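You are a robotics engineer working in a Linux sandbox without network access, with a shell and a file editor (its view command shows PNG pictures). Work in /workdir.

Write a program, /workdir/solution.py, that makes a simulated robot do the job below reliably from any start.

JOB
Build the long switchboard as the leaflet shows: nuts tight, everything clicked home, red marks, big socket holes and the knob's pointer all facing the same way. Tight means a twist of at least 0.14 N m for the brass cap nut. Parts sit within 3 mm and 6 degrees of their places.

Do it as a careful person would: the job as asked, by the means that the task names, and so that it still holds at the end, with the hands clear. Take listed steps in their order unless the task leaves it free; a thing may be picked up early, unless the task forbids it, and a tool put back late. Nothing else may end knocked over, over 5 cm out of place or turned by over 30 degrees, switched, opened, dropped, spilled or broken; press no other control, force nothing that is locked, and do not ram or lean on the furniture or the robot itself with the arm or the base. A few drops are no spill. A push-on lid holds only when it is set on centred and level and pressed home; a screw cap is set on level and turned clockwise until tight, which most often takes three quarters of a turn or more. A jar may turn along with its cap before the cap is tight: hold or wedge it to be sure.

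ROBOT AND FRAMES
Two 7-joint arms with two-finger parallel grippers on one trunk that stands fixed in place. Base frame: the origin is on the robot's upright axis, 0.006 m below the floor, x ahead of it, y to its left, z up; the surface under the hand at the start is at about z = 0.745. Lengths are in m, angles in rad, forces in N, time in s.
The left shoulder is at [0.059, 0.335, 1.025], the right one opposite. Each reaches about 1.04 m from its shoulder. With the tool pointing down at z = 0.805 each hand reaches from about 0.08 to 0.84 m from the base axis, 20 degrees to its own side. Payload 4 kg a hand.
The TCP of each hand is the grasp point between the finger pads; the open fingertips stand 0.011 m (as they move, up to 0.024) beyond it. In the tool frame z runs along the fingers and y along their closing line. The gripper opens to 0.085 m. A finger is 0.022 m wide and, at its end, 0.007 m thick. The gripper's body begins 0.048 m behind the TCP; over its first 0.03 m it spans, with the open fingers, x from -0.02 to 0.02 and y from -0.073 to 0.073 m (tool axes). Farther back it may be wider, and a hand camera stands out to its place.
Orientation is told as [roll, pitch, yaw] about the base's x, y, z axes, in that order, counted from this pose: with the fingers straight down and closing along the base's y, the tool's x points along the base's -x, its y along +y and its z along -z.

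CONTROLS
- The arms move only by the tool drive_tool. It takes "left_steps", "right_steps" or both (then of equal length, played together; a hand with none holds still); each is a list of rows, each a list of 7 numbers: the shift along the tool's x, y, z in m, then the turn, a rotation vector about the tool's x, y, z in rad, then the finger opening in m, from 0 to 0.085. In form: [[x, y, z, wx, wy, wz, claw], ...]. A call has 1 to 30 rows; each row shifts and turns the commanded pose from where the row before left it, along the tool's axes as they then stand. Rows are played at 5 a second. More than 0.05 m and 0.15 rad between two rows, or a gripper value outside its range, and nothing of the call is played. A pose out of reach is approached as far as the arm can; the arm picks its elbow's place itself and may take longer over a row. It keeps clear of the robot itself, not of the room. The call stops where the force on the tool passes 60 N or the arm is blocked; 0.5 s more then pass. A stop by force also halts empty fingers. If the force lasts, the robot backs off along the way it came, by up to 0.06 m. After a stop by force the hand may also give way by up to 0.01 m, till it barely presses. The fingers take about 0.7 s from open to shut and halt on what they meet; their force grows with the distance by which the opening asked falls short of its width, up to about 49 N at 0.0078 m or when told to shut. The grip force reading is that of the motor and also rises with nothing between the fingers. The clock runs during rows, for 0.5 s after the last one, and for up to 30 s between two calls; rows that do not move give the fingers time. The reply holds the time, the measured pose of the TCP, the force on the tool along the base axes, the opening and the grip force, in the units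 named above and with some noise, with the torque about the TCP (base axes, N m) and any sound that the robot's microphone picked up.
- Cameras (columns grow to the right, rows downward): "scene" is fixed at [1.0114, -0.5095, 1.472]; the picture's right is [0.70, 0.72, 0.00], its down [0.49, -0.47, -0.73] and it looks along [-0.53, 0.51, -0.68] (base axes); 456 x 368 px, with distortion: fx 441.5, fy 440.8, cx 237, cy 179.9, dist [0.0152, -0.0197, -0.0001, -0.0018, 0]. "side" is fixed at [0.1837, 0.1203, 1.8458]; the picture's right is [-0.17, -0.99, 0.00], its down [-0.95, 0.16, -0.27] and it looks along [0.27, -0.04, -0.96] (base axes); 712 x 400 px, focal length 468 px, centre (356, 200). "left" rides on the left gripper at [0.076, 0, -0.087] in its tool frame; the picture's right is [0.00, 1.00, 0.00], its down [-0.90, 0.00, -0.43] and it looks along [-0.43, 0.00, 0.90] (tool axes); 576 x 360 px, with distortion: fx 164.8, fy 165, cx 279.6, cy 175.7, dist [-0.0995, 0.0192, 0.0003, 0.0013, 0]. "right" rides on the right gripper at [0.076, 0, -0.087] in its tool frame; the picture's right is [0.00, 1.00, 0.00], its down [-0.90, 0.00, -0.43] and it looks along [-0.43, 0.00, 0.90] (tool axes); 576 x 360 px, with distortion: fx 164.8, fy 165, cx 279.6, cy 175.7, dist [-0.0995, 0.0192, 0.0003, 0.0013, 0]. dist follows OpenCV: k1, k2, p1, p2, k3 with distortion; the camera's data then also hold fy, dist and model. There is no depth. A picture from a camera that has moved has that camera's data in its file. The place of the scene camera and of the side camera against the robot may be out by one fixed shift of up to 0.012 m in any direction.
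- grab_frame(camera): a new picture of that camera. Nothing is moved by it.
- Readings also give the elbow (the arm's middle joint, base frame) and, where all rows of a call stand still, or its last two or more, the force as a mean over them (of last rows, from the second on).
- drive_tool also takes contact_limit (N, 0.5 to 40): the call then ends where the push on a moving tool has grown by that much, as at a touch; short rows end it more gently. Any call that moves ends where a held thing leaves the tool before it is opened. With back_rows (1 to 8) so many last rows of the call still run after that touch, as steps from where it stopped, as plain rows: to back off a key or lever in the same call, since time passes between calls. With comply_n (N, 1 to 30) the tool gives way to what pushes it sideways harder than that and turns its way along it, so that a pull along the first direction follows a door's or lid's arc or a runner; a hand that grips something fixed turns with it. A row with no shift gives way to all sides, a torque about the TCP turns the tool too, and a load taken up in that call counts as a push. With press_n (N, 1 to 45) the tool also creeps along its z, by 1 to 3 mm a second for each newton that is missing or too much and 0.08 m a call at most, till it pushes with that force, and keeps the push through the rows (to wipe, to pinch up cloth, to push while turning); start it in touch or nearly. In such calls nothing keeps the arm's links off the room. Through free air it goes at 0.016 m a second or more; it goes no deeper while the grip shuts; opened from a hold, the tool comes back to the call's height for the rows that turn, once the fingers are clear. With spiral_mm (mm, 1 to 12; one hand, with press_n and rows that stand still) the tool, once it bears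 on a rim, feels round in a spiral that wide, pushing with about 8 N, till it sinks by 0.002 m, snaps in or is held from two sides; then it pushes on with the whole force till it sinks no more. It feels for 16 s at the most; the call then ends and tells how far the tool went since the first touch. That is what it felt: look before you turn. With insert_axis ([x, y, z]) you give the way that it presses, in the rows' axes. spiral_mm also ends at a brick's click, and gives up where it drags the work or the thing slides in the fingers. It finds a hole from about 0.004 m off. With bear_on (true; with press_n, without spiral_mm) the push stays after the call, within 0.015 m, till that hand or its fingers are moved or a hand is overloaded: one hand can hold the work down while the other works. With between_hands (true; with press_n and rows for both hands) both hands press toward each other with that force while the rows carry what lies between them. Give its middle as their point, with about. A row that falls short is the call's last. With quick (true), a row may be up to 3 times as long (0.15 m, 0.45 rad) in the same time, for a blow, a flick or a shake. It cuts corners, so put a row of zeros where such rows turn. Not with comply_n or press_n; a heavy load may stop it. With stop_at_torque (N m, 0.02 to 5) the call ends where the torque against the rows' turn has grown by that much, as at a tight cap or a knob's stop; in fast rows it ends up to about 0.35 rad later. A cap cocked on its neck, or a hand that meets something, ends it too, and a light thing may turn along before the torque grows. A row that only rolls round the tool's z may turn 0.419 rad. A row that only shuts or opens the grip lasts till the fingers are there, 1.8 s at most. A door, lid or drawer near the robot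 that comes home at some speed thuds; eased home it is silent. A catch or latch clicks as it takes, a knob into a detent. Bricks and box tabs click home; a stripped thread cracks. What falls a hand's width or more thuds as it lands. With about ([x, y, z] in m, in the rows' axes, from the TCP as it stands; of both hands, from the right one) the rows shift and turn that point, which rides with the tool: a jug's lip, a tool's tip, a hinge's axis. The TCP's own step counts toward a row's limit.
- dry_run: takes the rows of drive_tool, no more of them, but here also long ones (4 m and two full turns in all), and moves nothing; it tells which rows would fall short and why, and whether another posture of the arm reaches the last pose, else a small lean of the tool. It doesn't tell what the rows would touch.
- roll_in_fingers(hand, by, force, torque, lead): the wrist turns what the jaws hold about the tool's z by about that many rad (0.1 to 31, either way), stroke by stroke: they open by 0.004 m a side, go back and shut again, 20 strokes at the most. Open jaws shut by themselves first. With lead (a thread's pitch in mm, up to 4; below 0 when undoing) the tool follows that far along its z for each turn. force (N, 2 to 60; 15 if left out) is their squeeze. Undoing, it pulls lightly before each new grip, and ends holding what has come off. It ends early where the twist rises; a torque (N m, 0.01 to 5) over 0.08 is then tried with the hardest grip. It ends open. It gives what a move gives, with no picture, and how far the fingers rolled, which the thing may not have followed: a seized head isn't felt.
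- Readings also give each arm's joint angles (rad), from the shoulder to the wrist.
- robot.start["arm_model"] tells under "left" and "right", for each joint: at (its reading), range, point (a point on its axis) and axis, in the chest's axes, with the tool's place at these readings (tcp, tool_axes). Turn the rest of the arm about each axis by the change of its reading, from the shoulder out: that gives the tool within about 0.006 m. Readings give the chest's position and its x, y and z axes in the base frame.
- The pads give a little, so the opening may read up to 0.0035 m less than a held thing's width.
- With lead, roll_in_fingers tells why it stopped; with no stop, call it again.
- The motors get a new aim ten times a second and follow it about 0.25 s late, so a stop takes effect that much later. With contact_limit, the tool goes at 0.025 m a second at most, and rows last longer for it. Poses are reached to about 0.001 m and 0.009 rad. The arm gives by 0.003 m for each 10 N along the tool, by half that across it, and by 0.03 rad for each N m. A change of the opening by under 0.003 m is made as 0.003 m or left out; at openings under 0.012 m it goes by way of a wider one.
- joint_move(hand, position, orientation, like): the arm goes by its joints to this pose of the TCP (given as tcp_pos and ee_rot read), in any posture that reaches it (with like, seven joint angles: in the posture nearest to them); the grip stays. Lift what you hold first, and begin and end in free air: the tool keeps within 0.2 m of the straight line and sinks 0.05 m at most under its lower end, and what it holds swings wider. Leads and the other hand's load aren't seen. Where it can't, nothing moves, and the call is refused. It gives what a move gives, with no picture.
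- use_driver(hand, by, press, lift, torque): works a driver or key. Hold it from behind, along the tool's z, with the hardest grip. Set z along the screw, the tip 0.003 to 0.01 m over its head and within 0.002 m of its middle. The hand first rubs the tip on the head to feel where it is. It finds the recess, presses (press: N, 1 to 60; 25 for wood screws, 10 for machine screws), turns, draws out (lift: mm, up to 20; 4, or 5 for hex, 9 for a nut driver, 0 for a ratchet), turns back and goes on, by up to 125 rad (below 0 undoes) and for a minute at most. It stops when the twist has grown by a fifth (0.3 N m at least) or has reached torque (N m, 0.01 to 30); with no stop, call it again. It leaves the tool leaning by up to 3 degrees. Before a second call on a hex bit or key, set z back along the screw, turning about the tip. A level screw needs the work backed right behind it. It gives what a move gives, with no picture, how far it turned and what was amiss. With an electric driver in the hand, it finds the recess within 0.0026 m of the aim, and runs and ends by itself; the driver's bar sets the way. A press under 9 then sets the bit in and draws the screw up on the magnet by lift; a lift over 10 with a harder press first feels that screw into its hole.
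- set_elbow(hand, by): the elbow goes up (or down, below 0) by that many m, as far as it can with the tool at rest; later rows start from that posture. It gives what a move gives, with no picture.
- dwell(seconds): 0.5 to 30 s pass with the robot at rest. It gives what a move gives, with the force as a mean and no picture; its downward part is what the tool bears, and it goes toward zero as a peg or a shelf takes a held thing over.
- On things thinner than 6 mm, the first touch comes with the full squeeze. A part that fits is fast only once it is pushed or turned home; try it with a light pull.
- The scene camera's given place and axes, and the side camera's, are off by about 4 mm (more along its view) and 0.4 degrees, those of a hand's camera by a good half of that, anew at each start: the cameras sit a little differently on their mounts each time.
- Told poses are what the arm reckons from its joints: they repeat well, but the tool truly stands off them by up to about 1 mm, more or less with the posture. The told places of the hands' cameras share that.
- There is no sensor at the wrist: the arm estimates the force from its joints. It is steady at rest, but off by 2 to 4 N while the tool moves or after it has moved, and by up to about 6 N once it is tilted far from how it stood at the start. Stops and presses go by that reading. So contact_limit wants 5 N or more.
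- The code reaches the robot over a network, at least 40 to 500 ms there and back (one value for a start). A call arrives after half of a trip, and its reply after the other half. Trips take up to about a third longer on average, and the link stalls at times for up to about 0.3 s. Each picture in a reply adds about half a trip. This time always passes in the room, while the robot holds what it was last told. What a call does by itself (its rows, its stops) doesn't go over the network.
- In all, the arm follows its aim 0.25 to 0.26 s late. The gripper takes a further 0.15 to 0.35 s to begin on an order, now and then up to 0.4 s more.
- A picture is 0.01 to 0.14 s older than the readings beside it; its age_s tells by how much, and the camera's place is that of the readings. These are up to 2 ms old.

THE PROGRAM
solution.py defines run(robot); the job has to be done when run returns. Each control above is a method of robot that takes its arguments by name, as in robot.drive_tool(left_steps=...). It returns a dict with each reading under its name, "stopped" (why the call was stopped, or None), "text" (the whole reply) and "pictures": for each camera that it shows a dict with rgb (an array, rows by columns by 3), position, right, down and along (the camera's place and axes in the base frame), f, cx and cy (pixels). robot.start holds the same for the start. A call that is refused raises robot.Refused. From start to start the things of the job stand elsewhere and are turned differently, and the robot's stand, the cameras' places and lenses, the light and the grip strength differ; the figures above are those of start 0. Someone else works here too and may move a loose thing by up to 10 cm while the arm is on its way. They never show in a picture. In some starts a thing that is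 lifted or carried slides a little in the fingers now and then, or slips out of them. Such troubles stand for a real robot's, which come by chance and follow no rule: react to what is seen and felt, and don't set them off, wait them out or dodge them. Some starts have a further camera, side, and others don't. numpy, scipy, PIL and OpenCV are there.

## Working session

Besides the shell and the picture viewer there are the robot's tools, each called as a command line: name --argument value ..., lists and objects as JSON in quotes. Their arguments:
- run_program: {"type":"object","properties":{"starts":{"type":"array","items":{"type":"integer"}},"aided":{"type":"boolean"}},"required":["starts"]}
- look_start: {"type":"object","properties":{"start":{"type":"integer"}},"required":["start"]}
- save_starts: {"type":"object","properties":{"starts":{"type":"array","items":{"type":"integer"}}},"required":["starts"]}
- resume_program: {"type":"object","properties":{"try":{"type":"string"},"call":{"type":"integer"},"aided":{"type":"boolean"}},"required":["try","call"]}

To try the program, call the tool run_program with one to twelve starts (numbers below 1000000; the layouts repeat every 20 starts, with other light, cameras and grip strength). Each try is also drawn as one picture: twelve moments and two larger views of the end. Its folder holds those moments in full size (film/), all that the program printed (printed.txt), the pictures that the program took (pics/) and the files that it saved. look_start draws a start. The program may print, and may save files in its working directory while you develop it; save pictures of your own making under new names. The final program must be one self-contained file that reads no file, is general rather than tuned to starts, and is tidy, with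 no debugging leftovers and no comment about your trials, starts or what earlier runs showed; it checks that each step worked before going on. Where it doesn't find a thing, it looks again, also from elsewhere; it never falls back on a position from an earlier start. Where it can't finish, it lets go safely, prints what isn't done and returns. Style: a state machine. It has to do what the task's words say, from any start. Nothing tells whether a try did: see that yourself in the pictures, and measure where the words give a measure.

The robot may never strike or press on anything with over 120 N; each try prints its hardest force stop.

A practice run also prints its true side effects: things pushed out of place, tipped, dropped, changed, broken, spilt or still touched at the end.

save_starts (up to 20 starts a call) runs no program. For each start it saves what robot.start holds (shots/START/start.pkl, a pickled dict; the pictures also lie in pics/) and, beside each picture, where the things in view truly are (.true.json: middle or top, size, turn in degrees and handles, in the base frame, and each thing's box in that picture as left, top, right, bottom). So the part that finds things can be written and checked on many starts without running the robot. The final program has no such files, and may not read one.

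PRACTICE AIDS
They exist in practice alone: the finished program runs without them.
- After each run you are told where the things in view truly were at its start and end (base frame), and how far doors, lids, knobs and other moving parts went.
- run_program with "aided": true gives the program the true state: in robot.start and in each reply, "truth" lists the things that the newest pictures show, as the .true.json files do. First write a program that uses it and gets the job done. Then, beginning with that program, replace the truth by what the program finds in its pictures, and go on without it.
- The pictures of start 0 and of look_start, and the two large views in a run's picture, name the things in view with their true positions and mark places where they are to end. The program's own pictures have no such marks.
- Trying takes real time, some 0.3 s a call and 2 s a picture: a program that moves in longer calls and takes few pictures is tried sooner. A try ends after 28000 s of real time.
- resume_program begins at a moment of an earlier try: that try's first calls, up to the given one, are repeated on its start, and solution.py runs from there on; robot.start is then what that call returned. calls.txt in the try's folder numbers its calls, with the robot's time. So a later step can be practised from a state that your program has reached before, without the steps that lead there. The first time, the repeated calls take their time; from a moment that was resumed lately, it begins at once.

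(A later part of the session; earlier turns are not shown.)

```bash
cd /workdir && cat src/00_head.py src/45_recognise.py src/50_stock.py
```

```text
"""Builds the long switchboard with two arms and their hand cameras."""
import re
from contextlib import suppress
from dataclasses import dataclass, replace
from enum import Enum, auto
from functools import cached_property, lru_cache
from itertools import product

import cv2
import numpy as np
from scipy import ndimage
from scipy.optimize import linear_sum_assignment
from scipy.spatial.transform import Rotation

cv2.setNumThreads(1)

MM = 0.001
HANDS = ("left", "right")
X, Y, Z = np.eye(3)


# ---------------------------------------------------------------------------
# Geometry
# ---------------------------------------------------------------------------

def ramp(values, zero, one):
    return np.clip((values - zero) / (one - zero), 0, 1)


def turn(vector):
    """Rotation matrix (or matrices) of a rotation vector in rad."""
    return Rotation.from_rotvec(vector).as_matrix()


def spin(axis, degrees):
    """Rotation matrix about a unit axis."""
    return turn(np.asarray(axis) * np.radians(degrees))


def turn_vector(matrix):
    return Rotation.from_matrix(matrix).as_rotvec()


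def unit(vector):
    vector = np.asarray(vector)
    return vector / np.maximum(np.linalg.norm(vector, axis=-1, keepdims=True), 1e-12)


def degrees_between(a, b):
    return float(np.degrees(np.arccos(np.clip(unit(a) @ unit(b), -1, 1))))


class Pose:
    """A rigid placement: origin p and axes R (columns); on the left of @ it may also be a stack of them."""

    def __init__(self, p=(0, 0, 0), R=None):
        self.p = np.array(p, float)
        self.R = np.eye(3) if R is None else np.array(R, float)

    def __matmul__(self, other):
        return Pose(self.p + self.R @ other.p, self.R @ other.R)

    def __call__(self, points):
        return np.asarray(points) @ self.R.T + self.p

    @property
    def inverse(self):
        return Pose(-self.R.T @ self.p, self.R.T)

    @property
    def tilt(self):
        return degrees_between(self.R[:, 2], Z)

    def shifted(self, by):
        return Pose(self.p + by, self.R)

    def nudged(self, step):
        """Shifted by step[:3] and turned by step[3:6], both in the outer frame."""
        return Pose(self.p + step[:3], turn(step[3:6]) @ self.R)

    def toward(self, other, share):
        return self.nudged(share * np.r_[other.p - self.p, turn_vector(other.R @ self.R.T)])

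    def gap(self, other):
        """Distance in m and angle in degrees to another pose."""
        return (float(np.linalg.norm(self.p - other.p)),
                float(np.degrees(np.linalg.norm(turn_vector(self.R.T @ other.R)))))


def stacked(poses):
    return Pose([pose.p for pose in poses], [pose.R for pose in poses])


# ---------------------------------------------------------------------------
# Recognising the loose parts
# ---------------------------------------------------------------------------

CROP_SIZE, CROP_PITCH = 144, 0.7 * MM
EDGE_WORTH = 2.0
ASKEW_TRIALS, RESTING_TRIALS = 20, 4
ANY_WAY = np.diag([MM, MM, MM, 0.06, 0.06, 0.06])
NO_TILTING = ANY_WAY[[0, 1, 2, 5]]


def axes_along(z, hint):
    x = unit(np.cross(hint, z))
    return np.column_stack([x, np.cross(z, x), z])


def attitudes(ups, step):
    """Rotations that turn each of these directions of a part upward, each with many turns about the upright."""
    return np.array([[spin(Z, degrees) @ axes_along(up, Y).T for degrees in range(0, 360, step)] for up in ups])


ANY_ATTITUDES = attitudes(spread_directions(80), 20)
REST_ATTITUDES = {kind: attitudes([spin(Y, tilt) @ Z for tilt in (*tilts, -tilts[1])], 10)
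                  for kind, tilts in RESTS.items()}
ROUND_ATTITUDES = np.array([spin(Z, degrees) @ spin(X, tilt) for tilt, step in
                            ((0, 360), (45, 45), (90, 20), (135, 45), (180, 360)) for degrees in range(0, 360, step)])


class Crop:
    """The surroundings of a point, as one view would show them if it looked straight at that point."""

    def __init__(self, bench, view, point, others=()):
        self.eye = Pose(view.eye.p, axes_along(unit(point - view.eye.p), view.eye.R[:, 1]))
        self.focal = np.float32(np.linalg.norm(point - view.eye.p) / CROP_PITCH)
        across, down = np.meshgrid(*[np.arange(CROP_SIZE) - CROP_SIZE / 2] * 2)
        rays = unit(np.dstack([across, down, 0 * down + self.focal])) @ self.eye.R.T
        pixels = view.project(self.eye.p + rays)
        self.rgb = sample(view.rgb, pixels)
        free = np.uint8(~bench.hides(self.eye.p, rays, point))
        for other in others:
            cv2.fillConvexPoly(free, self.silhouette(other), 0)
        valid = free * sample(view.unmasked(3), pixels)
        light, yellow, red = view.camera.tones(self.rgb)
        window = cv2.getStructuringElement(cv2.MORPH_ELLIPSE, (21, 21))
        spot = ramp(cv2.morphologyEx(light, cv2.MORPH_BLACKHAT, window), 0.03, 0.3)
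        blush = cv2.morphologyEx(cv2.GaussianBlur(red, (0, 0), 1), cv2.MORPH_TOPHAT, window)
        tint = 1.3 * blush / (cv2.dilate(blush, window) + 0.1)
        hoop = cv2.circle(np.zeros((15, 15), np.uint8), (7, 7), 7, 1)
        hole = ramp(cv2.erode(light, hoop) - cv2.erode(light, None), 0.03, 0.35)
        paints = [(sample(layer, pixels) / 100 - 1) * valid for layer in bench.evidence(view)]
        self.paints = np.vstack(paints + [(mark - 0.3) * valid for mark in (spot, tint, hole)]).astype(np.float32)
        self.blurred = cv2.GaussianBlur(self.paints, (0, 0), 3)
        slopes = [cv2.Scharr(tone, -1, 1, 0) + 1j * cv2.Scharr(tone, -1, 0, 1)
                  for tone in (np.exp(light / 2) * 2, yellow)]
        energy = cv2.GaussianBlur(sum(np.abs(slope) ** 2 for slope in slopes), (0, 0), 2.5)
        grain = sum(slope ** 2 for slope in slopes) / (energy + 1.0) / 2 * valid
        self.grain = np.dstack([grain.real, grain.imag]).astype(np.float32)

    def silhouette(self, part):
        corners = self.eye.inverse(part.corners)
        return hull(corners[:, :2] * self.focal / corners[:, 2:] + CROP_SIZE / 2)

    def gold_beyond(self, nut):
        """Over how many square mm the golden patch runs on outside a supposed nut, as that of a yellow plug does."""
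        golden = np.uint8(self.paints[BRASS * CROP_SIZE:][:CROP_SIZE] > 0.8)
        inside = cv2.fillConvexPoly(0 * golden, self.silhouette(nut), 1)
        labels, _ = ndimage.label(cv2.morphologyEx(golden, cv2.MORPH_OPEN, round_window(7)))
        joined = np.isin(labels, labels[inside > 0]) & (labels > 0)
        return np.sum(joined & (cv2.dilate(inside, round_window(9)) == 0)) * (CROP_PITCH / MM) ** 2

    def pixels(self, p, R, points):
        placed = (R.reshape(-1, 3) @ points).reshape(len(R), 3, -1) + p[..., None]
        zoom = self.focal / placed[:, 2]
        return [np.clip(placed[:, i] * zoom + CROP_SIZE / 2, 0, CROP_SIZE - 1) for i in (0, 1)]

    def score(self, samples, p, R, sharp):
        """How many square mm speak for each pose; p and R hold groups of poses that lie close together."""
        groups = p.shape[:2]
        layers = np.repeat(samples.looks(np.float32(R[:, 0, 2])), groups[1], 0)
        p, R = np.float32(self.eye.inverse(p)).reshape(-1, 3), np.float32(self.eye.R.T @ R).reshape(-1, 3, 3)
        toward = -np.einsum("hij,hi->hj", R, unit(p))
        line = np.argmax(toward[::groups[1]] @ SIGHT_LINES.T, 1)
        across, down = self.pixels(p, R, samples.points)
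        found = cv2.remap(self.paints if sharp else self.blurred, across, down + layers * CROP_SIZE, cv2.INTER_LINEAR)
        total = (found * np.minimum(toward @ samples.normals, 1)).reshape(*groups, -1) @ samples.areas[line, :, None]
        if sharp:
            grain = cv2.remap(self.grain, *self.pixels(p, R, samples.edge_points), cv2.INTER_LINEAR)
            a, b = R[:, 0] @ samples.tangents, R[:, 1] @ samples.tangents
            along = ((b * b - a * a) * grain[..., 0] - 2 * a * b * grain[..., 1]) / np.sqrt(a * a + b * b + 1e-3)
            total += EDGE_WORTH * along.reshape(*groups, -1) @ samples.lengths[line, :, None]
        return total[..., 0]


@dataclass(eq=False)
class Part:
    """A part as it was last seen."""
    shape: Shape
    pose: Pose
    score: float = 0.0

    @property
    def kind(self):
        return self.shape.kind

    @property
    def centre(self):
        return self.pose(self.shape.centre)

    @property
    def corners(self):
        return self.pose(self.shape.corners)


def best_views(bench, views, point, count):
    """Near views that show a point with room around it, from directions as different as may be."""
    around = point + np.vstack([ring(8) * 0.025, ring(4) * 0.008])
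    seen = [view.shows(view.project(around)) & ~bench.hides(view.eye.p, unit(around - view.eye.p), point)
            for view in views]
    sharpness = [unit(view.eye.inverse(point))[2] / np.linalg.norm(view.eye.p - point) for view in views]
    worth = np.mean(seen, 1) ** 3 * sharpness
    lines = unit([view.eye.p - point for view in views])
    chosen = []
    while len(chosen) < count and worth.max() > 0.7:
        chosen.append(views[worth.argmax()])
        worth *= ramp(np.linalg.norm(lines - lines[worth.argmax()], axis=1), 0, 0.5)
    return chosen


class Matcher:
    """Finds the pose of a shape that best explains some crops and lets it rest on the bench."""

    def __init__(self, bench, crops, shape):
        self.bench, self.crops, self.shape = bench, crops, shape

    def off_rest(self, R):
        """By how many degrees these attitudes are tilted beyond the nearest natural one."""
        beyond = np.degrees(np.arccos(np.clip(R[..., 2, 2:], -1, 1))) - RESTS[self.shape.kind]
        return np.take_along_axis(beyond, np.abs(beyond).argmin(-1)[..., None], -1)[..., 0]

    def doubt(self, p, R, sharp):
        """What speaks against poses whatever the pictures show."""
        frame = np.swapaxes(R @ self.shape.coarse.edge_points, -1, -2) + p[..., None, :]
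        askew = np.minimum(np.abs(self.off_rest(R)), 10) * (4 if self.shape.kind in ROUND else 2)
        return 30 * np.clip(self.bench.unrest(frame) - 2, 0, 12) + sharp * askew

    def rate(self, p, R, sharp):
        samples = self.shape.fine if sharp else self.shape.coarse
        return np.average([crop.score(samples, p, R, sharp) for crop in self.crops], 0,
                          [crop.focal ** -1.5 for crop in self.crops])

    def climb(self, p, R, strides, sharp, freedom=ANY_WAY):
        """Improve many poses of the shape's centre at once, in strides of so many mm; the best comes first."""
        count = len(freedom)
        probes = np.vstack([np.zeros(count), np.eye(count), -np.eye(count)])
        p, each = np.broadcast_to(p, (len(R), 3)), np.arange(len(R))
        for stride in strides:
            def trial(steps):
                steps = stride * steps @ freedom
                turns = turn(steps[..., 3:].reshape(-1, 3)).reshape(len(steps), -1, 3, 3)
                moved = p[:, None] + steps[..., :3], turns @ R[:, None]
                return *moved, self.rate(*moved, sharp) - self.doubt(*moved, sharp)

            scores = trial(probes[None])[2]
            here, ahead, behind = np.split(scores, [1, 1 + count], 1)
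            leap = (ahead - behind) / np.maximum(2 * (2 * here - ahead - behind), np.abs(ahead - behind) / 1.5 + 1e-6)
            moved_p, moved_R, scores = trial(np.stack([0 * leap, leap, leap / 2, probes[scores.argmax(1)]], 1))
            best = scores.argmax(1)
            p, R, scores = moved_p[each, best], moved_R[each, best], scores[each, best]
        order = np.argsort(-scores)
        return p[order], R[order], scores[order]

    def sweep(self, point, choices, count, freedom):
        """Climb from the best turn about the upright of each of the likeliest ways to lie."""
        R = choices.reshape(-1, 1, 3, 3)
        scores = self.rate(np.broadcast_to(point, R.shape[:3]), R, False).reshape(choices.shape[:2])
        ups = np.argsort(-scores.max(1))[:count]
        return self.climb(point, choices[ups, scores[ups].argmax(1)], (3, 3, 2), False, freedom)

    def rough(self, point):
        """The likeliest poses near a point, both askew and at rest on level ground, and the best score."""
        for _ in range(2):
            p, R, scores = self.sweep(point, ANY_ATTITUDES, ASKEW_TRIALS, ANY_WAY)
            point = p[0]
        rest_p, rest_R, _ = self.sweep(point, REST_ATTITUDES[self.shape.kind], RESTING_TRIALS, NO_TILTING)
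        return np.vstack([p, rest_p]), np.vstack([R, rest_R]), scores[0]

    def exact(self, p, R):
        """The part that fits best, starting from rough poses and trying its look-alike sides too."""
        resting = Pose(p[ASKEW_TRIALS], R[ASKEW_TRIALS])
        if self.shape.kind in ROUND:
            p, R = p[0], ROUND_ATTITUDES
        p, R, _ = self.climb(p, R, (1.5, 1), True, NO_TILTING)
        p, R, _ = self.climb(p[:10], R[:10], (1.5, 1.5, 1), True)
        if self.shape.kind == "knob":
            sides = [spin(Y, over) @ spin(Z, degrees) for over in (0, 180) for degrees in range(0, 360, 20)]
            turned = stacked([pose @ Pose(R=side) for pose in (Pose(p[0], R[0]), resting) for side in sides])
            p, R, _ = self.climb(turned.p, turned.R, (1.5, 1), True)
        p, R, scores = self.climb(np.vstack([p[:2], p[:2]]), np.vstack([R[:2], R[:2] @ spin(Z, 180)]),
                                  (1, 0.7, 0.5, 0.5, 0.3), True)
        beyond = self.off_rest(R[0])
        R = spin(unit(np.cross(R[0, :, 2], Z)), beyond * (abs(beyond) < 4)) @ R[0]
        return Part(self.shape, Pose(p[0] - R @ self.shape.centre, R), float(scores[0]))


def along_pointer(views, knob):
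    """A knob's pose turned the last few degrees, so that its y runs along the red line on its top."""
    xs, ys = np.meshgrid(np.linspace(-9, 9, 73), np.linspace(3.5, 11.5, 33))
    strip, total, weights = knob.pose(np.dstack([xs, ys, 0 * xs]) * knob.shape.size), 0, 1
    for view in views:
        pixels, way = view.project(strip), view.eye.p - knob.pose.p
        if degrees_between(way, knob.pose.R[:, 2]) < 60 and view.shows(pixels).all():
            rgb = sample(np.float32(view.rgb), pixels)
            first = view.camera.tones(rgb)[2][:, 16:-16].mean(0).argmax()
            green = rgb[:, first:first + 33, 1]
            line = np.maximum(np.minimum(green[:, :1], green[:, -1:]) - green, 0.01) ** 1.5
            slope = np.polyfit(ys[:, 0], np.average(xs[:, :33], 1, line), 1, w=line.sum(1))[0]
            total, weights = total + np.clip(slope, -0.15, 0.15) / (way @ way) ** 2, weights + 1 / (way @ way) ** 2
    return knob.pose @ Pose(R=turn(-Z * total / weights))


def pointer_turn(views, knob):
    """By how many degrees an upright knob is turned beyond its pose, or None where its red line is not seen."""
    spokes = knob.pose(ring(120)[:, None] * np.linspace(4, 11, 15)[:, None] * knob.shape.size)
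    redness = np.mean([view.camera.tones(sample(view.rgb, view.project(spokes)))[2] for view in views], (0, 2))
    if redness.max() - np.median(redness) < 0.08:
        return None
    found = replace(knob, pose=knob.pose @ Pose(R=spin(Z, 3 * redness.argmax() - 90)))
    for _ in range(5):
        found.pose = along_pointer(views, found)
    return float(np.degrees(turn_vector(knob.pose.R.T @ found.pose.R)[2]))


# ---------------------------------------------------------------------------
# Keeping stock of the parts
# ---------------------------------------------------------------------------

LEAST_SCORE = dict(switch=280, lamp=280, holder=280, socket=600, fan=600, knob=220, nut=160, carrier=250)
LEAST_SCORE_ON_MODULES = dict(knob=650, carrier=400)
WORTH_A_LOOK = 0.6
CABLE_THICKNESS = 14
KIT_REACH = 480
HOLDER_MOUTH, HOLDER_FLOOR = map_area((-140, -130), (-13, 13)), -10.5


def round_window(size):
    return cv2.getStructuringElement(cv2.MORPH_ELLIPSE, (size, size))


def credibility(part):
    return part.score / LEAST_SCORE[part.kind]


class Stock:
    """What is known of the parts: a find is a patch on the bench, with its best reading as each kind."""

    def __init__(self, bench, wanted):
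        self.bench, self.wanted = bench, wanted
        self.shapes = {kind: Shape(kind, bench.scale) for kind in SOLIDS}
        self.finds, self.fitted = [], []
        self.cables = np.zeros(bench.height[::2, ::2].shape, np.uint8)

    @property
    def loose(self):
        """The readings of the finds that agree best with what the kit still holds."""
        wanted = list(self.wanted)
        for part in self.fitted:
            wanted.remove(part.kind)
        merit = np.array([[max(find[kind].score - LEAST_SCORE[kind], 0) if kind in find else 0 for kind in wanted]
                          for find in self.finds]).reshape(len(self.finds), len(wanted))
        return [self.finds[i][wanted[j]] for i, j in zip(*linear_sum_assignment(merit, True)) if merit[i, j] > 0]

    @property
    def missing(self):
        return len(self.wanted) - len(self.fitted) - len(self.loose)

    @property
    def unexplained(self):
        """The best reading of each find that passes for none of the parts, the most credible first."""
        loose = self.loose
        spare = [find.values() for find in self.finds if find and not any(part in loose for part in find.values())]
        return sorted((max(parts, key=credibility) for parts in spare), key=credibility, reverse=True)

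    def expect(self, part):
        self.finds.append({part.kind: part})

    def forget(self, part):
        self.finds = [find for find in self.finds if part not in find.values()]

    def footprint(self, part, cell):
        return hull((self.bench.local(part.corners)[:, :2] - MAP_LOW) / cell)

    def patches(self, views):
        """Maps in cells of 2 mm: where the views agree on something pale, brassy or either, and what they cover."""
        ground = ndimage.grey_opening(self.bench.height[::2, ::2], 9)
        looks = [np.dstack([paints[some].max(0) for some in ([SLANT, RED], [BRASS], [WHITE, BRASS])])
                 for paints in map(self.bench.evidence, views)]
        agreed = False
        for height in (9, 20):
            grid = self.bench.world(map_grid(2, ground + height)).astype(np.float32)
            total, weights = 0, 2.0
            for view, look in zip(views, looks):
                pixels, way = view.project(grid), np.float32(view.eye.p) - grid
                weight = way[..., 2] ** 2 / np.sum(way ** 2, -1) ** 2 * sample(view.clear, pixels)
                total, weights = total + weight[..., None] * sample(look, pixels), weights + weight
            agreed |= cv2.GaussianBlur(total / weights[..., None], (0, 0), 1) > 130
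        return *np.moveaxis(agreed, 2, 0), weights > 12, self.bench.world(map_grid(2, ground + 12))

    def update(self, views, near=None, radius=0.14):
        """Read every patch that no known part explains, and forget the parts that are not where they were."""
        pale, brassy, either, covered, points = self.patches(views)
        labels, _ = ndimage.label(cv2.dilate(np.uint8(brassy), round_window(3)))
        for label, box in enumerate(ndimage.find_objects(labels), 1):
            if near is None and max(labels[box].shape) > 35:
                self.cables[labels == label] = 1
        covered &= self.bench.surface[::2, ::2] != OTHER
        covered &= (np.abs(map_grid(2)[..., :2] - [0, -50]) < [580, 270]).all(2)
        if near is not None:
            covered &= np.linalg.norm((points - near)[..., :2], axis=-1) < radius
        patches = cv2.morphologyEx(np.uint8(pale | either & (self.cables == 0)), cv2.MORPH_OPEN, round_window(5))
        for part in self.loose:
            under = cv2.fillConvexPoly(0 * patches, self.footprint(part, 2), 1) > 0
            if covered[under].all() and patches[under].mean() < 0.25:
                self.forget(part)
        known = self.loose
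        self.finds = [find for find in self.finds if any(part in known for part in find.values())]
        known += self.fitted
        if near is not None:
            known += self.read(views, near, known)
        patches *= covered
        for _ in range(30):
            for part in known:
                patches &= 1 - cv2.dilate(cv2.fillConvexPoly(0 * patches, self.footprint(part, 2), 1), round_window(9))
            density = cv2.GaussianBlur(np.float32(patches), (0, 0), 5) * patches
            if density.max() < 0.17:
                break
            peak = np.unravel_index(density.argmax(), density.shape)
            labels, point = ndimage.label(patches)[0], points[peak]
            for _ in range(3):
                patch = (labels == labels[peak]) & (np.linalg.norm((points - point)[..., :2], axis=-1) < 0.032)
                point = points[patch].mean(0)
            patches[patch & (np.linalg.norm(points - points[peak], axis=-1) < 0.02)] = 0
            known += self.read(views, point, known)

    def read(self, views, point, known):
        """Note the readings of what lies at a point; gives a list with the best credible one, if any."""
        others = [part for part in known if np.linalg.norm(part.centre - point) < 0.09]
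        views = best_views(self.bench, views, point, 4)
        if len(views) < 2:
            return []
        crops = [Crop(self.bench, view, point, others) for view in views]
        matchers = [Matcher(self.bench, crops, shape) for kind, shape in self.shapes.items() if kind in RESTS]
        rough = [matcher.rough(point) for matcher in matchers]
        parts = [matcher.exact(p, R) for matcher, (p, R, score) in zip(matchers, rough)
                 if score > 0.35 * max(own[2] for own in rough)]
        for part in parts:
            part.score -= 2 * max(abs(self.bench.local(point)[0]) - KIT_REACH, 0)
            if part.kind == "nut":
                part.score -= min(np.median([crop.gold_beyond(part) for crop in crops]), 110)
            elif part.kind == "knob":
                part.pose = along_pointer(views, part)
        self.finds.append({part.kind: part for part in parts if credibility(part) > WORTH_A_LOOK})
        return sorted((part for part in parts if credibility(part) > 1), key=lambda part: part.score)[-1:]

    def read_on_modules(self, views, point, kind):
        """Note a knob or carrier near a point on the fitted modules, whose white flatters every reading."""
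        matcher = Matcher(self.bench, [Crop(self.bench, view, point) for view in views], self.shapes[kind])
        part = matcher.exact(*matcher.rough(point)[:2])
        if part.score > LEAST_SCORE_ON_MODULES[kind]:
            self.expect(part)

    def stamp(self, part, height):
        points = self.bench.local(part.pose(part.shape.cloud))
        np.maximum.at(height, cells_under(points), points[:, 2])

    def note_fitted(self, part):
        self.forget(part)
        self.fitted.append(part)
        self.stamp(part, self.bench.floor)
        if part.kind == "holder":
            self.bench.floor[HOLDER_MOUTH] = HOLDER_FLOOR

    def obstacles(self, without=None):
        """The bench's height map with the cables and the parts on it."""
        height = self.bench.height + CABLE_THICKNESS * np.kron(self.cables, np.ones((2, 2), np.uint8))
        for part in self.loose + self.fitted:
            if part is not without:
                self.stamp(part, height)
        return height
```

```bash
cd /workdir && cp solution.py /tmp/solution_v7.py && python -m pyflakes solution.py 2>&1 | head
```

```text
python3.13: No module named pyflakes
```

run_program --starts '[260,261,262,263,264,265,266,267,268,269]'

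```text
start 260: the program ran to its end; ended at 1794 s after 802 calls; force stops 0; side effects: none; picture: runs/053_start260/film.png
truly, at the start (base frame, m): long cover plate middle [0.468, 0.011, 0.772], turned -85.0 degrees; brass cap nut middle [0.427, -0.356, 0.764], turned -80.0 degrees; brass cap nut middle [0.498, -0.259, 0.764], turned -59.0 degrees; clip-in socket middle [0.596, -0.209, 0.769], turned -85.0 degrees; clip-in socket middle [0.684, -0.248, 0.756], turned -88.0 degrees; clip-in switch middle [0.643, 0.301, 0.757], turned 118.0 degrees; clip-in switch middle [0.634, 0.397, 0.757], turned -106.0 degrees; clip-in switch middle [0.553, 0.297, 0.771], turned -85.0 degrees; clip-in switch middle [0.558, 0.244, 0.771], turned -85.0 degrees; clip-in switch middle [0.38, 0.179, 0.769], turned -159.0 degrees; fuse holder middle [0.42, 0.473, 0.756], turned 136.0 degrees; pilot lamp module middle [0.486, 0.415, 0.769], turned 87.0 degrees; fan speed module middle [0.487, -0.427, 0.768], turned -84.0 degrees; fuse carrier middle [0.367, 0.062, 0.756], turned -160.0 degrees; fan speed knob middle [0.385, -0.267, 0.753], turned 111.0 degrees; long varnished back box middle [0.577, 0.02, 0.786], turned -85.0 degrees
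truly, at the end (base frame, m): long cover plate middle [0.577, 0.018, 0.804], turned -85.0 degrees; brass cap nut middle [0.592, -0.143, 0.812], turned -125.0 degrees; brass cap nut middle [0.564, 0.18, 0.812], turned -68.0 degrees; clip-in socket middle [0.574, 0.052, 0.8], turned -85.0 degrees; clip-in socket middle [0.582, -0.038, 0.8], turned -85.0 degrees; clip-in switch middle [0.579, -0.004, 0.801], turned -85.0 degrees; clip-in switch middle [0.569, 0.108, 0.801], turned -85.0 degrees; clip-in switch middle [0.585, -0.071, 0.801], turned -85.0 degrees; clip-in switch middle [0.577, 0.018, 0.801], turned -85.0 degrees; clip-in switch middle [0.571, 0.085, 0.801], turned -84.0 degrees; fuse holder middle [0.566, 0.152, 0.8], turned 95.0 degrees; pilot lamp module middle [0.568, 0.13, 0.801], turned -85.0 degrees; fan speed module middle [0.588, -0.105, 0.806], turned -85.0 degrees; fuse carrier middle [0.566, 0.152, 0.81], turned 95.0 degrees; fan speed knob middle [0.588, -0.105, 0.819], turned -85.0 degrees; yellow link plug middle [0.559, 0.517, 0.75], turned 104.0 degrees
The switchboard is built.

start 261: the program ran to its end; ended at 1526 s after 776 calls; force stops 0; side effects: none; picture: runs/053_start261/film.png
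truly, at the start (base frame, m): long cover plate middle [0.44, 0.041, 0.768], turned -85.0 degrees; brass cap nut middle [0.412, -0.316, 0.76], turned 81.0 degrees; brass cap nut middle [0.491, -0.239, 0.76], turned -96.0 degrees; clip-in socket middle [0.565, -0.171, 0.765], turned -85.0 degrees; clip-in socket middle [0.665, -0.258, 0.759], turned 28.0 degrees; clip-in switch middle [0.511, 0.423, 0.767], turned -85.0 degrees; clip-in switch middle [0.611, 0.34, 0.754], turned 166.0 degrees; clip-in switch middle [0.523, 0.364, 0.766], turned -165.0 degrees; clip-in switch middle [0.525, 0.267, 0.767], turned -85.0 degrees; clip-in switch middle [0.328, 0.128, 0.754], turned 177.0 degrees; fuse holder middle [0.465, 0.299, 0.764], turned -164.0 degrees; pilot lamp module middle [0.313, 0.394, 0.754], turned 114.0 degrees; fan speed module middle [0.579, -0.318, 0.772], turned -85.0 degrees; fuse carrier middle [0.456, -0.174, 0.76], turned 172.0 degrees; fan speed knob middle [0.672, -0.35, 0.75], turned -30.0 degrees; long varnished back box middle [0.545, 0.051, 0.782], turned -85.0 degrees
truly, at the end (base frame, m): long cover plate middle [0.545, 0.05, 0.799], turned -85.0 degrees; brass cap nut middle [0.56, -0.106, 0.807], turned 147.0 degrees; brass cap nut middle [0.53, 0.206, 0.807], turned 36.0 degrees; clip-in socket middle [0.542, 0.083, 0.795], turned -85.0 degrees; clip-in socket middle [0.55, -0.004, 0.795], turned -85.0 degrees; clip-in switch middle [0.547, 0.028, 0.796], turned -85.0 degrees; clip-in switch middle [0.537, 0.137, 0.796], turned -84.0 degrees; clip-in switch middle [0.553, -0.037, 0.796], turned -84.0 degrees; clip-in switch middle [0.539, 0.115, 0.796], turned -85.0 degrees; clip-in switch middle [0.545, 0.05, 0.796], turned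 -84.0 degrees; fuse holder middle [0.533, 0.18, 0.795], turned 95.0 degrees; pilot lamp module middle [0.535, 0.158, 0.796], turned -84.0 degrees; fan speed module middle [0.556, -0.069, 0.801], turned -85.0 degrees; fuse carrier middle [0.533, 0.18, 0.805], turned -85.0 degrees; fan speed knob middle [0.556, -0.069, 0.813], turned -84.0 degrees; yellow link plug middle [0.558, 0.57, 0.747], turned 115.0 degrees
The switchboard is built.

start 262: the program ran to its end; ended at 1539 s after 767 calls; force stops 0; side effects: none; picture: runs/053_start262/film.png
truly, at the start (base frame, m): long cover plate middle [0.442, -0.035, 0.77], turned -86.0 degrees; brass cap nut middle [0.669, -0.278, 0.749], turned 149.0 degrees; brass cap nut middle [0.669, -0.341, 0.749], turned -121.0 degrees; clip-in socket middle [0.571, -0.26, 0.767], turned -86.0 degrees; clip-in socket middle [0.629, -0.436, 0.766], turned 166.0 degrees; clip-in switch middle [0.523, 0.366, 0.768], turned -86.0 degrees; clip-in switch middle [0.625, 0.254, 0.754], turned 82.0 degrees; clip-in switch middle [0.531, 0.257, 0.768], turned -86.0 degrees; clip-in switch middle [0.611, 0.32, 0.754], turned 108.0 degrees; clip-in switch middle [0.508, 0.434, 0.754], turned -12.0 degrees; fuse holder middle [0.348, 0.34, 0.765], turned -65.0 degrees; pilot lamp module middle [0.365, 0.268, 0.766], turned 164.0 degrees; fan speed module middle [0.524, -0.417, 0.771], turned -108.0 degrees; fuse carrier middle [0.359, -0.189, 0.749], turned -79.0 degrees; fan speed knob middle [0.483, -0.319, 0.762], turned -9.0 degrees; long varnished back box middle [0.553, -0.026, 0.784], turned -86.0 degrees
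truly, at the end (base frame, m): long cover plate middle [0.553, -0.026, 0.802], turned -86.0 degrees; brass cap nut middle [0.541, 0.139, 0.81], turned 1.0 degrees; brass cap nut middle [0.565, -0.191, 0.81], turned 11.0 degrees; clip-in socket middle [0.557, -0.083, 0.798], turned -86.0 degrees; clip-in socket middle [0.551, 0.009, 0.798], turned -86.0 degrees; clip-in switch middle [0.555, -0.049, 0.799], turned -86.0 degrees; clip-in switch middle [0.56, -0.117, 0.799], turned -86.0 degrees; clip-in switch middle [0.553, -0.026, 0.799], turned -86.0 degrees; clip-in switch middle [0.546, 0.066, 0.799], turned -86.0 degrees; clip-in switch middle [0.548, 0.043, 0.799], turned -86.0 degrees; fuse holder middle [0.543, 0.111, 0.798], turned -86.0 degrees; pilot lamp module middle [0.545, 0.089, 0.799], turned 93.0 degrees; fan speed module middle [0.563, -0.151, 0.804], turned -86.0 degrees; fuse carrier middle [0.543, 0.111, 0.808], turned 94.0 degrees; fan speed knob middle [0.563, -0.151, 0.817], turned -86.0 degrees; yellow link plug middle [0.5, 0.49, 0.747], turned 83.0 degrees
carrier at -135 mm, PICK: the fingers met something on their way in
The switchboard is built.

start 263: the program ran to its end; ended at 1666 s after 820 calls; force stops 0; side effects: none; picture: runs/053_start263/film.png
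truly, at the start (base frame, m): long cover plate middle [0.393, 0.05, 0.771], turned -88.0 degrees; brass cap nut middle [0.302, -0.331, 0.752], turned 56.0 degrees; brass cap nut middle [0.365, -0.302, 0.763], turned -136.0 degrees; clip-in socket middle [0.504, -0.166, 0.768], turned -88.0 degrees; clip-in socket middle [0.587, -0.341, 0.761], turned 104.0 degrees; clip-in switch middle [0.485, 0.421, 0.769], turned -88.0 degrees; clip-in switch middle [0.528, 0.386, 0.768], turned -109.0 degrees; clip-in switch middle [0.578, 0.296, 0.754], turned 27.0 degrees; clip-in switch middle [0.49, 0.267, 0.769], turned -88.0 degrees; clip-in switch middle [0.565, 0.483, 0.756], turned -14.0 degrees; fuse holder middle [0.504, 0.513, 0.755], turned -166.0 degrees; pilot lamp module middle [0.297, 0.22, 0.756], turned 162.0 degrees; fan speed module middle [0.416, -0.368, 0.761], turned -2.0 degrees; fuse carrier middle [0.29, -0.034, 0.752], turned 144.0 degrees; fan speed knob middle [0.421, -0.3, 0.764], turned -63.0 degrees; switchboard leaflet middle [0.741, -0.019, 0.88], turned -76.0 degrees
truly, at the end (base frame, m): long cover plate middle [0.498, 0.052, 0.801], turned -88.0 degrees; brass cap nut middle [0.493, 0.208, 0.809], turned -145.0 degrees; brass cap nut middle [0.503, -0.102, 0.809], turned -96.0 degrees; clip-in socket middle [0.497, 0.085, 0.797], turned -88.0 degrees; clip-in socket middle [0.5, -0.001, 0.797], turned -89.0 degrees; clip-in switch middle [0.498, 0.052, 0.798], turned -88.0 degrees; clip-in switch middle [0.499, 0.031, 0.798], turned -88.0 degrees; clip-in switch middle [0.501, -0.033, 0.798], turned -88.0 degrees; clip-in switch middle [0.496, 0.117, 0.798], turned -88.0 degrees; clip-in switch middle [0.496, 0.138, 0.798], turned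 -88.0 degrees; fuse holder middle [0.494, 0.181, 0.797], turned 91.0 degrees; pilot lamp module middle [0.495, 0.16, 0.798], turned -88.0 degrees; fan speed module middle [0.502, -0.065, 0.803], turned -88.0 degrees; fuse carrier middle [0.494, 0.181, 0.807], turned 91.0 degrees; fan speed knob middle [0.502, -0.065, 0.815], turned -90.0 degrees; yellow link plug middle [0.466, 0.594, 0.75], turned 102.0 degrees
The switchboard is built.

start 264: the program ran to its end; ended at 1756 s after 902 calls; force stops 0; side effects: none; picture: runs/053_start264/film.png
truly, at the start (base frame, m): long cover plate middle [0.455, 0.02, 0.767], turned -94.0 degrees; brass cap nut middle [0.626, -0.321, 0.748], turned -107.0 degrees; brass cap nut middle [0.35, -0.227, 0.748], turned 144.0 degrees; clip-in socket middle [0.546, -0.209, 0.764], turned -94.0 degrees; clip-in socket middle [0.342, -0.292, 0.751], turned -92.0 degrees; clip-in switch middle [0.652, 0.306, 0.752], turned -174.0 degrees; clip-in switch middle [0.662, 0.217, 0.75], turned 148.0 degrees; clip-in switch middle [0.579, 0.283, 0.766], turned -94.0 degrees; clip-in switch middle [0.575, 0.231, 0.766], turned -94.0 degrees; clip-in switch middle [0.443, 0.308, 0.765], turned -168.0 degrees; fuse holder middle [0.503, 0.44, 0.751], turned -79.0 degrees; pilot lamp module middle [0.433, 0.465, 0.752], turned -147.0 degrees; fan speed module middle [0.492, -0.342, 0.769], turned -36.0 degrees; fuse carrier middle [0.354, -0.162, 0.748], turned 172.0 degrees; fan speed knob middle [0.635, -0.235, 0.749], turned -130.0 degrees; long varnished back box middle [0.561, 0.013, 0.781], turned -94.0 degrees
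truly, at the end (base frame, m): long cover plate middle [0.56, 0.014, 0.798], turned -94.0 degrees; brass cap nut middle [0.551, -0.143, 0.806], turned 55.0 degrees; brass cap nut middle [0.571, 0.171, 0.806], turned -65.0 degrees; clip-in socket middle [0.557, -0.041, 0.794], turned -94.0 degrees; clip-in socket middle [0.563, 0.046, 0.794], turned -94.0 degrees; clip-in switch middle [0.566, 0.101, 0.795], turned -93.0 degrees; clip-in switch middle [0.555, -0.074, 0.795], turned -94.0 degrees; clip-in switch middle [0.56, 0.014, 0.795], turned -93.0 degrees; clip-in switch middle [0.565, 0.079, 0.795], turned -94.0 degrees; clip-in switch middle [0.559, -0.008, 0.795], turned -94.0 degrees; fuse holder middle [0.569, 0.144, 0.794], turned 87.0 degrees; pilot lamp module middle [0.568, 0.122, 0.795], turned 87.0 degrees; fan speed module middle [0.553, -0.106, 0.8], turned -94.0 degrees; fuse carrier middle [0.569, 0.144, 0.804], turned -93.0 degrees; fan speed knob middle [0.553, -0.106, 0.812], turned -94.0 degrees; yellow link plug middle [0.514, -0.493, 0.746], turned 90.0 degrees
nut at +163 mm, PICK: the fingers closed to 0 mm instead of 18 mm
The switchboard is built.

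start 265: the program ran to its end; ended at 1939 s after 895 calls; force stops 0; side effects: none; picture: runs/053_start265/film.png
truly, at the start (base frame, m): long cover plate middle [0.465, 0.073, 0.775], turned -89.0 degrees; brass cap nut middle [0.671, -0.202, 0.755], turned -59.0 degrees; brass cap nut middle [0.574, -0.231, 0.767], turned 4.0 degrees; clip-in socket middle [0.623, -0.143, 0.771], turned -105.0 degrees; clip-in socket middle [0.628, -0.345, 0.759], turned 102.0 degrees; clip-in switch middle [0.563, 0.446, 0.773], turned -89.0 degrees; clip-in switch middle [0.564, 0.395, 0.773], turned 91.0 degrees; clip-in switch middle [0.645, 0.446, 0.76], turned -151.0 degrees; clip-in switch middle [0.619, 0.348, 0.771], turned -119.0 degrees; clip-in switch middle [0.42, 0.379, 0.771], turned -3.0 degrees; fuse holder middle [0.343, 0.222, 0.759], turned 2.0 degrees; pilot lamp module middle [0.452, 0.53, 0.76], turned 11.0 degrees; fan speed module middle [0.452, -0.324, 0.776], turned -27.0 degrees; fuse carrier middle [0.398, -0.149, 0.767], turned -131.0 degrees; fan speed knob middle [0.381, -0.193, 0.761], turned 83.0 degrees; long varnished back box middle [0.57, 0.076, 0.788], turned -89.0 degrees
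truly, at the end (base frame, m): long cover plate middle [0.571, 0.076, 0.805], turned -89.0 degrees; brass cap nut middle [0.575, -0.081, 0.813], turned -20.0 degrees; brass cap nut middle [0.568, 0.231, 0.813], turned 136.0 degrees; clip-in socket middle [0.573, 0.022, 0.801], turned -89.0 degrees; clip-in socket middle [0.571, 0.108, 0.801], turned -88.0 degrees; clip-in switch middle [0.57, 0.14, 0.802], turned -88.0 degrees; clip-in switch middle [0.572, 0.054, 0.802], turned -88.0 degrees; clip-in switch middle [0.571, 0.076, 0.802], turned -89.0 degrees; clip-in switch middle [0.573, -0.011, 0.802], turned -89.0 degrees; clip-in switch middle [0.569, 0.162, 0.802], turned -89.0 degrees; fuse holder middle [0.568, 0.205, 0.801], turned 91.0 degrees; pilot lamp module middle [0.569, 0.184, 0.802], turned -89.0 degrees; fan speed module middle [0.574, -0.043, 0.807], turned -89.0 degrees; fuse carrier middle [0.568, 0.205, 0.811], turned -89.0 degrees; fan speed knob middle [0.574, -0.043, 0.819], turned -89.0 degrees; yellow link plug middle [0.555, 0.583, 0.754], turned 118.0 degrees
The switchboard is built.

start 266: the program ran to its end; ended at 2008 s after 906 calls; force stops 0; side effects: none; picture: runs/053_start266/film.png
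truly, at the start (base frame, m): long cover plate middle [0.48, 0.078, 0.771], turned -95.0 degrees; brass cap nut middle [0.445, -0.177, 0.763], turned -77.0 degrees; brass cap nut middle [0.486, -0.216, 0.763], turned 172.0 degrees; clip-in socket middle [0.661, -0.08, 0.755], turned -15.0 degrees; clip-in socket middle [0.467, -0.343, 0.762], turned 176.0 degrees; clip-in switch middle [0.611, 0.422, 0.769], turned -169.0 degrees; clip-in switch middle [0.716, 0.408, 0.757], turned 3.0 degrees; clip-in switch middle [0.682, 0.247, 0.757], turned -21.0 degrees; clip-in switch middle [0.687, 0.345, 0.762], turned -78.0 degrees; clip-in switch middle [0.43, 0.313, 0.768], turned 85.0 degrees; fuse holder middle [0.538, 0.526, 0.755], turned -116.0 degrees; pilot lamp module middle [0.452, 0.386, 0.768], turned -4.0 degrees; fan speed module middle [0.645, -0.248, 0.761], turned 12.0 degrees; fuse carrier middle [0.579, -0.39, 0.752], turned 172.0 degrees; fan speed knob middle [0.365, -0.297, 0.759], turned -86.0 degrees; long varnished back box middle [0.586, 0.069, 0.785], turned -95.0 degrees
truly, at the end (base frame, m): long cover plate middle [0.587, 0.07, 0.802], turned -95.0 degrees; brass cap nut middle [0.599, 0.228, 0.81], turned 155.0 degrees; brass cap nut middle [0.574, -0.087, 0.81], turned -94.0 degrees; clip-in socket middle [0.589, 0.103, 0.798], turned -95.0 degrees; clip-in socket middle [0.582, 0.015, 0.798], turned -94.0 degrees; clip-in switch middle [0.585, 0.048, 0.799], turned -94.0 degrees; clip-in switch middle [0.594, 0.157, 0.799], turned -95.0 degrees; clip-in switch middle [0.587, 0.07, 0.799], turned -95.0 degrees; clip-in switch middle [0.58, -0.017, 0.799], turned -94.0 degrees; clip-in switch middle [0.592, 0.135, 0.799], turned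 -95.0 degrees; fuse holder middle [0.597, 0.201, 0.798], turned 85.0 degrees; pilot lamp module middle [0.595, 0.179, 0.799], turned -95.0 degrees; fan speed module middle [0.577, -0.05, 0.804], turned -95.0 degrees; fuse carrier middle [0.597, 0.201, 0.808], turned -95.0 degrees; fan speed knob middle [0.577, -0.05, 0.817], turned -96.0 degrees; yellow link plug middle [0.622, -0.459, 0.75], turned 36.0 degrees
nut at -163 mm, ALIGN: it slipped out of the fingers
The switchboard is built.

start 267: the program ran to its end; ended at 1485 s after 841 calls; force stops 0; side effects: none; picture: runs/053_start267/film.png
truly, at the start (base frame, m): long cover plate middle [0.516, 0.003, 0.768], turned -84.0 degrees; brass cap nut middle [0.485, -0.327, 0.759], turned 103.0 degrees; brass cap nut middle [0.453, -0.354, 0.748], turned 19.0 degrees; clip-in socket middle [0.651, -0.213, 0.765], turned -84.0 degrees; clip-in socket middle [0.742, -0.232, 0.751], turned 29.0 degrees; clip-in switch middle [0.582, 0.4, 0.766], turned -84.0 degrees; clip-in switch middle [0.675, 0.411, 0.752], turned 39.0 degrees; clip-in switch middle [0.594, 0.293, 0.766], turned -84.0 degrees; clip-in switch middle [0.697, 0.252, 0.75], turned -171.0 degrees; clip-in switch middle [0.415, 0.076, 0.752], turned 154.0 degrees; fuse holder middle [0.622, 0.481, 0.751], turned -121.0 degrees; pilot lamp module middle [0.436, 0.405, 0.765], turned -98.0 degrees; fan speed module middle [0.727, -0.421, 0.762], turned 87.0 degrees; fuse carrier middle [0.413, 0.005, 0.748], turned 20.0 degrees; fan speed knob middle [0.613, -0.402, 0.76], turned 116.0 degrees; long varnished back box middle [0.625, 0.016, 0.782], turned -84.0 degrees
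truly, at the end (base frame, m): long cover plate middle [0.626, 0.017, 0.799], turned -83.0 degrees; brass cap nut middle [0.644, -0.145, 0.807], turned 91.0 degrees; brass cap nut middle [0.608, 0.178, 0.807], turned 8.0 degrees; clip-in socket middle [0.622, 0.05, 0.795], turned -84.0 degrees; clip-in socket middle [0.632, -0.039, 0.795], turned -83.0 degrees; clip-in switch middle [0.628, -0.006, 0.797], turned -83.0 degrees; clip-in switch middle [0.616, 0.106, 0.797], turned -83.0 degrees; clip-in switch middle [0.626, 0.017, 0.797], turned -84.0 degrees; clip-in switch middle [0.636, -0.073, 0.797], turned -83.0 degrees; clip-in switch middle [0.618, 0.084, 0.797], turned -83.0 degrees; fuse holder middle [0.61, 0.151, 0.795], turned 97.0 degrees; pilot lamp module middle [0.613, 0.129, 0.797], turned 97.0 degrees; fan speed module middle [0.64, -0.106, 0.801], turned -83.0 degrees; fuse carrier middle [0.61, 0.151, 0.806], turned 97.0 degrees; fan speed knob middle [0.64, -0.106, 0.814], turned -83.0 degrees; yellow link plug middle [0.554, 0.603, 0.746], turned 88.0 degrees
The switchboard is built.

start 268: the program ran to its end; ended at 1793 s after 916 calls; force stops 0; side effects: none; picture: runs/053_start268/film.png
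truly, at the start (base frame, m): long cover plate middle [0.614, -0.009, 0.763], turned -83.0 degrees; brass cap nut middle [0.675, -0.379, 0.755], turned -179.0 degrees; brass cap nut middle [0.697, -0.324, 0.755], turned 43.0 degrees; clip-in socket middle [0.746, -0.218, 0.761], turned -83.0 degrees; clip-in socket middle [0.853, -0.356, 0.747], turned 60.0 degrees; clip-in switch middle [0.765, 0.315, 0.749], turned 96.0 degrees; clip-in switch middle [0.682, 0.324, 0.762], turned 97.0 degrees; clip-in switch middle [0.75, 0.237, 0.76], turned 137.0 degrees; clip-in switch middle [0.763, 0.386, 0.749], turned -177.0 degrees; clip-in switch middle [0.481, 0.417, 0.746], turned -100.0 degrees; fuse holder middle [0.499, 0.206, 0.747], turned -2.0 degrees; pilot lamp module middle [0.617, 0.298, 0.761], turned 25.0 degrees; fan speed module middle [0.763, -0.365, 0.767], turned -83.0 degrees; fuse carrier middle [0.708, -0.43, 0.744], turned -39.0 degrees; fan speed knob middle [0.591, -0.388, 0.756], turned -84.0 degrees; switchboard kit board middle [0.661, -0.003, 0.752], turned -83.0 degrees
truly, at the end (base frame, m): long cover plate middle [0.72, 0.004, 0.794], turned -83.0 degrees; brass cap nut middle [0.702, 0.16, 0.802], turned -161.0 degrees; brass cap nut middle [0.738, -0.153, 0.802], turned 37.0 degrees; clip-in socket middle [0.716, 0.036, 0.79], turned -83.0 degrees; clip-in socket middle [0.726, -0.05, 0.79], turned -83.0 degrees; clip-in switch middle [0.71, 0.09, 0.791], turned -83.0 degrees; clip-in switch middle [0.713, 0.069, 0.791], turned -83.0 degrees; clip-in switch middle [0.72, 0.004, 0.791], turned -83.0 degrees; clip-in switch middle [0.723, -0.018, 0.791], turned -83.0 degrees; clip-in switch middle [0.73, -0.083, 0.791], turned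 -83.0 degrees; fuse holder middle [0.705, 0.134, 0.79], turned -83.0 degrees; pilot lamp module middle [0.708, 0.112, 0.791], turned 96.0 degrees; fan speed module middle [0.734, -0.115, 0.796], turned -83.0 degrees; fuse carrier middle [0.705, 0.134, 0.8], turned -83.0 degrees; fan speed knob middle [0.734, -0.115, 0.808], turned -85.0 degrees; yellow link plug middle [0.696, 0.575, 0.742], turned 138.0 degrees
The switchboard is built.

start 269: the program ran to its end; ended at 1835 s after 1024 calls; force stops 0; side effects: none; picture: runs/053_start269/film.png
truly, at the start (base frame, m): long cover plate middle [0.371, 0.102, 0.763], turned -85.0 degrees; brass cap nut middle [0.394, -0.148, 0.755], turned 42.0 degrees; brass cap nut middle [0.565, -0.302, 0.755], turned 37.0 degrees; clip-in socket middle [0.503, -0.118, 0.76], turned -85.0 degrees; clip-in socket middle [0.598, -0.184, 0.747], turned -153.0 degrees; clip-in switch middle [0.541, 0.503, 0.748], turned 166.0 degrees; clip-in switch middle [0.577, 0.373, 0.748], turned 177.0 degrees; clip-in switch middle [0.45, 0.443, 0.762], turned -106.0 degrees; clip-in switch middle [0.46, 0.339, 0.762], turned -85.0 degrees; clip-in switch middle [0.43, 0.554, 0.748], turned 52.0 degrees; fuse holder middle [0.288, 0.369, 0.759], turned -62.0 degrees; pilot lamp module middle [0.26, 0.253, 0.748], turned 180.0 degrees; fan speed module middle [0.374, -0.301, 0.765], turned 9.0 degrees; fuse carrier middle [0.291, -0.125, 0.743], turned -153.0 degrees; fan speed knob middle [0.44, -0.176, 0.756], turned -72.0 degrees; long varnished back box middle [0.481, 0.113, 0.778], turned -85.0 degrees
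truly, at the end (base frame, m): long cover plate middle [0.482, 0.113, 0.795], turned -85.0 degrees; brass cap nut middle [0.466, 0.275, 0.803], turned -53.0 degrees; brass cap nut middle [0.497, -0.051, 0.803], turned -137.0 degrees; clip-in socket middle [0.488, 0.056, 0.791], turned -85.0 degrees; clip-in socket middle [0.479, 0.147, 0.791], turned -85.0 degrees; clip-in switch middle [0.474, 0.203, 0.793], turned -84.0 degrees; clip-in switch middle [0.491, 0.022, 0.793], turned -85.0 degrees; clip-in switch middle [0.484, 0.09, 0.793], turned -85.0 degrees; clip-in switch middle [0.476, 0.18, 0.793], turned -84.0 degrees; clip-in switch middle [0.482, 0.113, 0.793], turned -85.0 degrees; fuse holder middle [0.469, 0.248, 0.791], turned 96.0 degrees; pilot lamp module middle [0.472, 0.226, 0.793], turned -85.0 degrees; fan speed module middle [0.494, -0.012, 0.798], turned -85.0 degrees; fuse carrier middle [0.469, 0.248, 0.802], turned -84.0 degrees; fan speed knob middle [0.494, -0.012, 0.81], turned -87.0 degrees; yellow link plug middle [0.432, 0.613, 0.741], turned 131.0 degrees
switch at +90 mm, PICK: the fingers closed to 46 mm instead of 55 mm
switch at +90 mm, PICK: the fingers closed to 46 mm instead of 55 mm
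switch at +90 mm, LOCATE: there is no way to take it
The switchboard is built.
```

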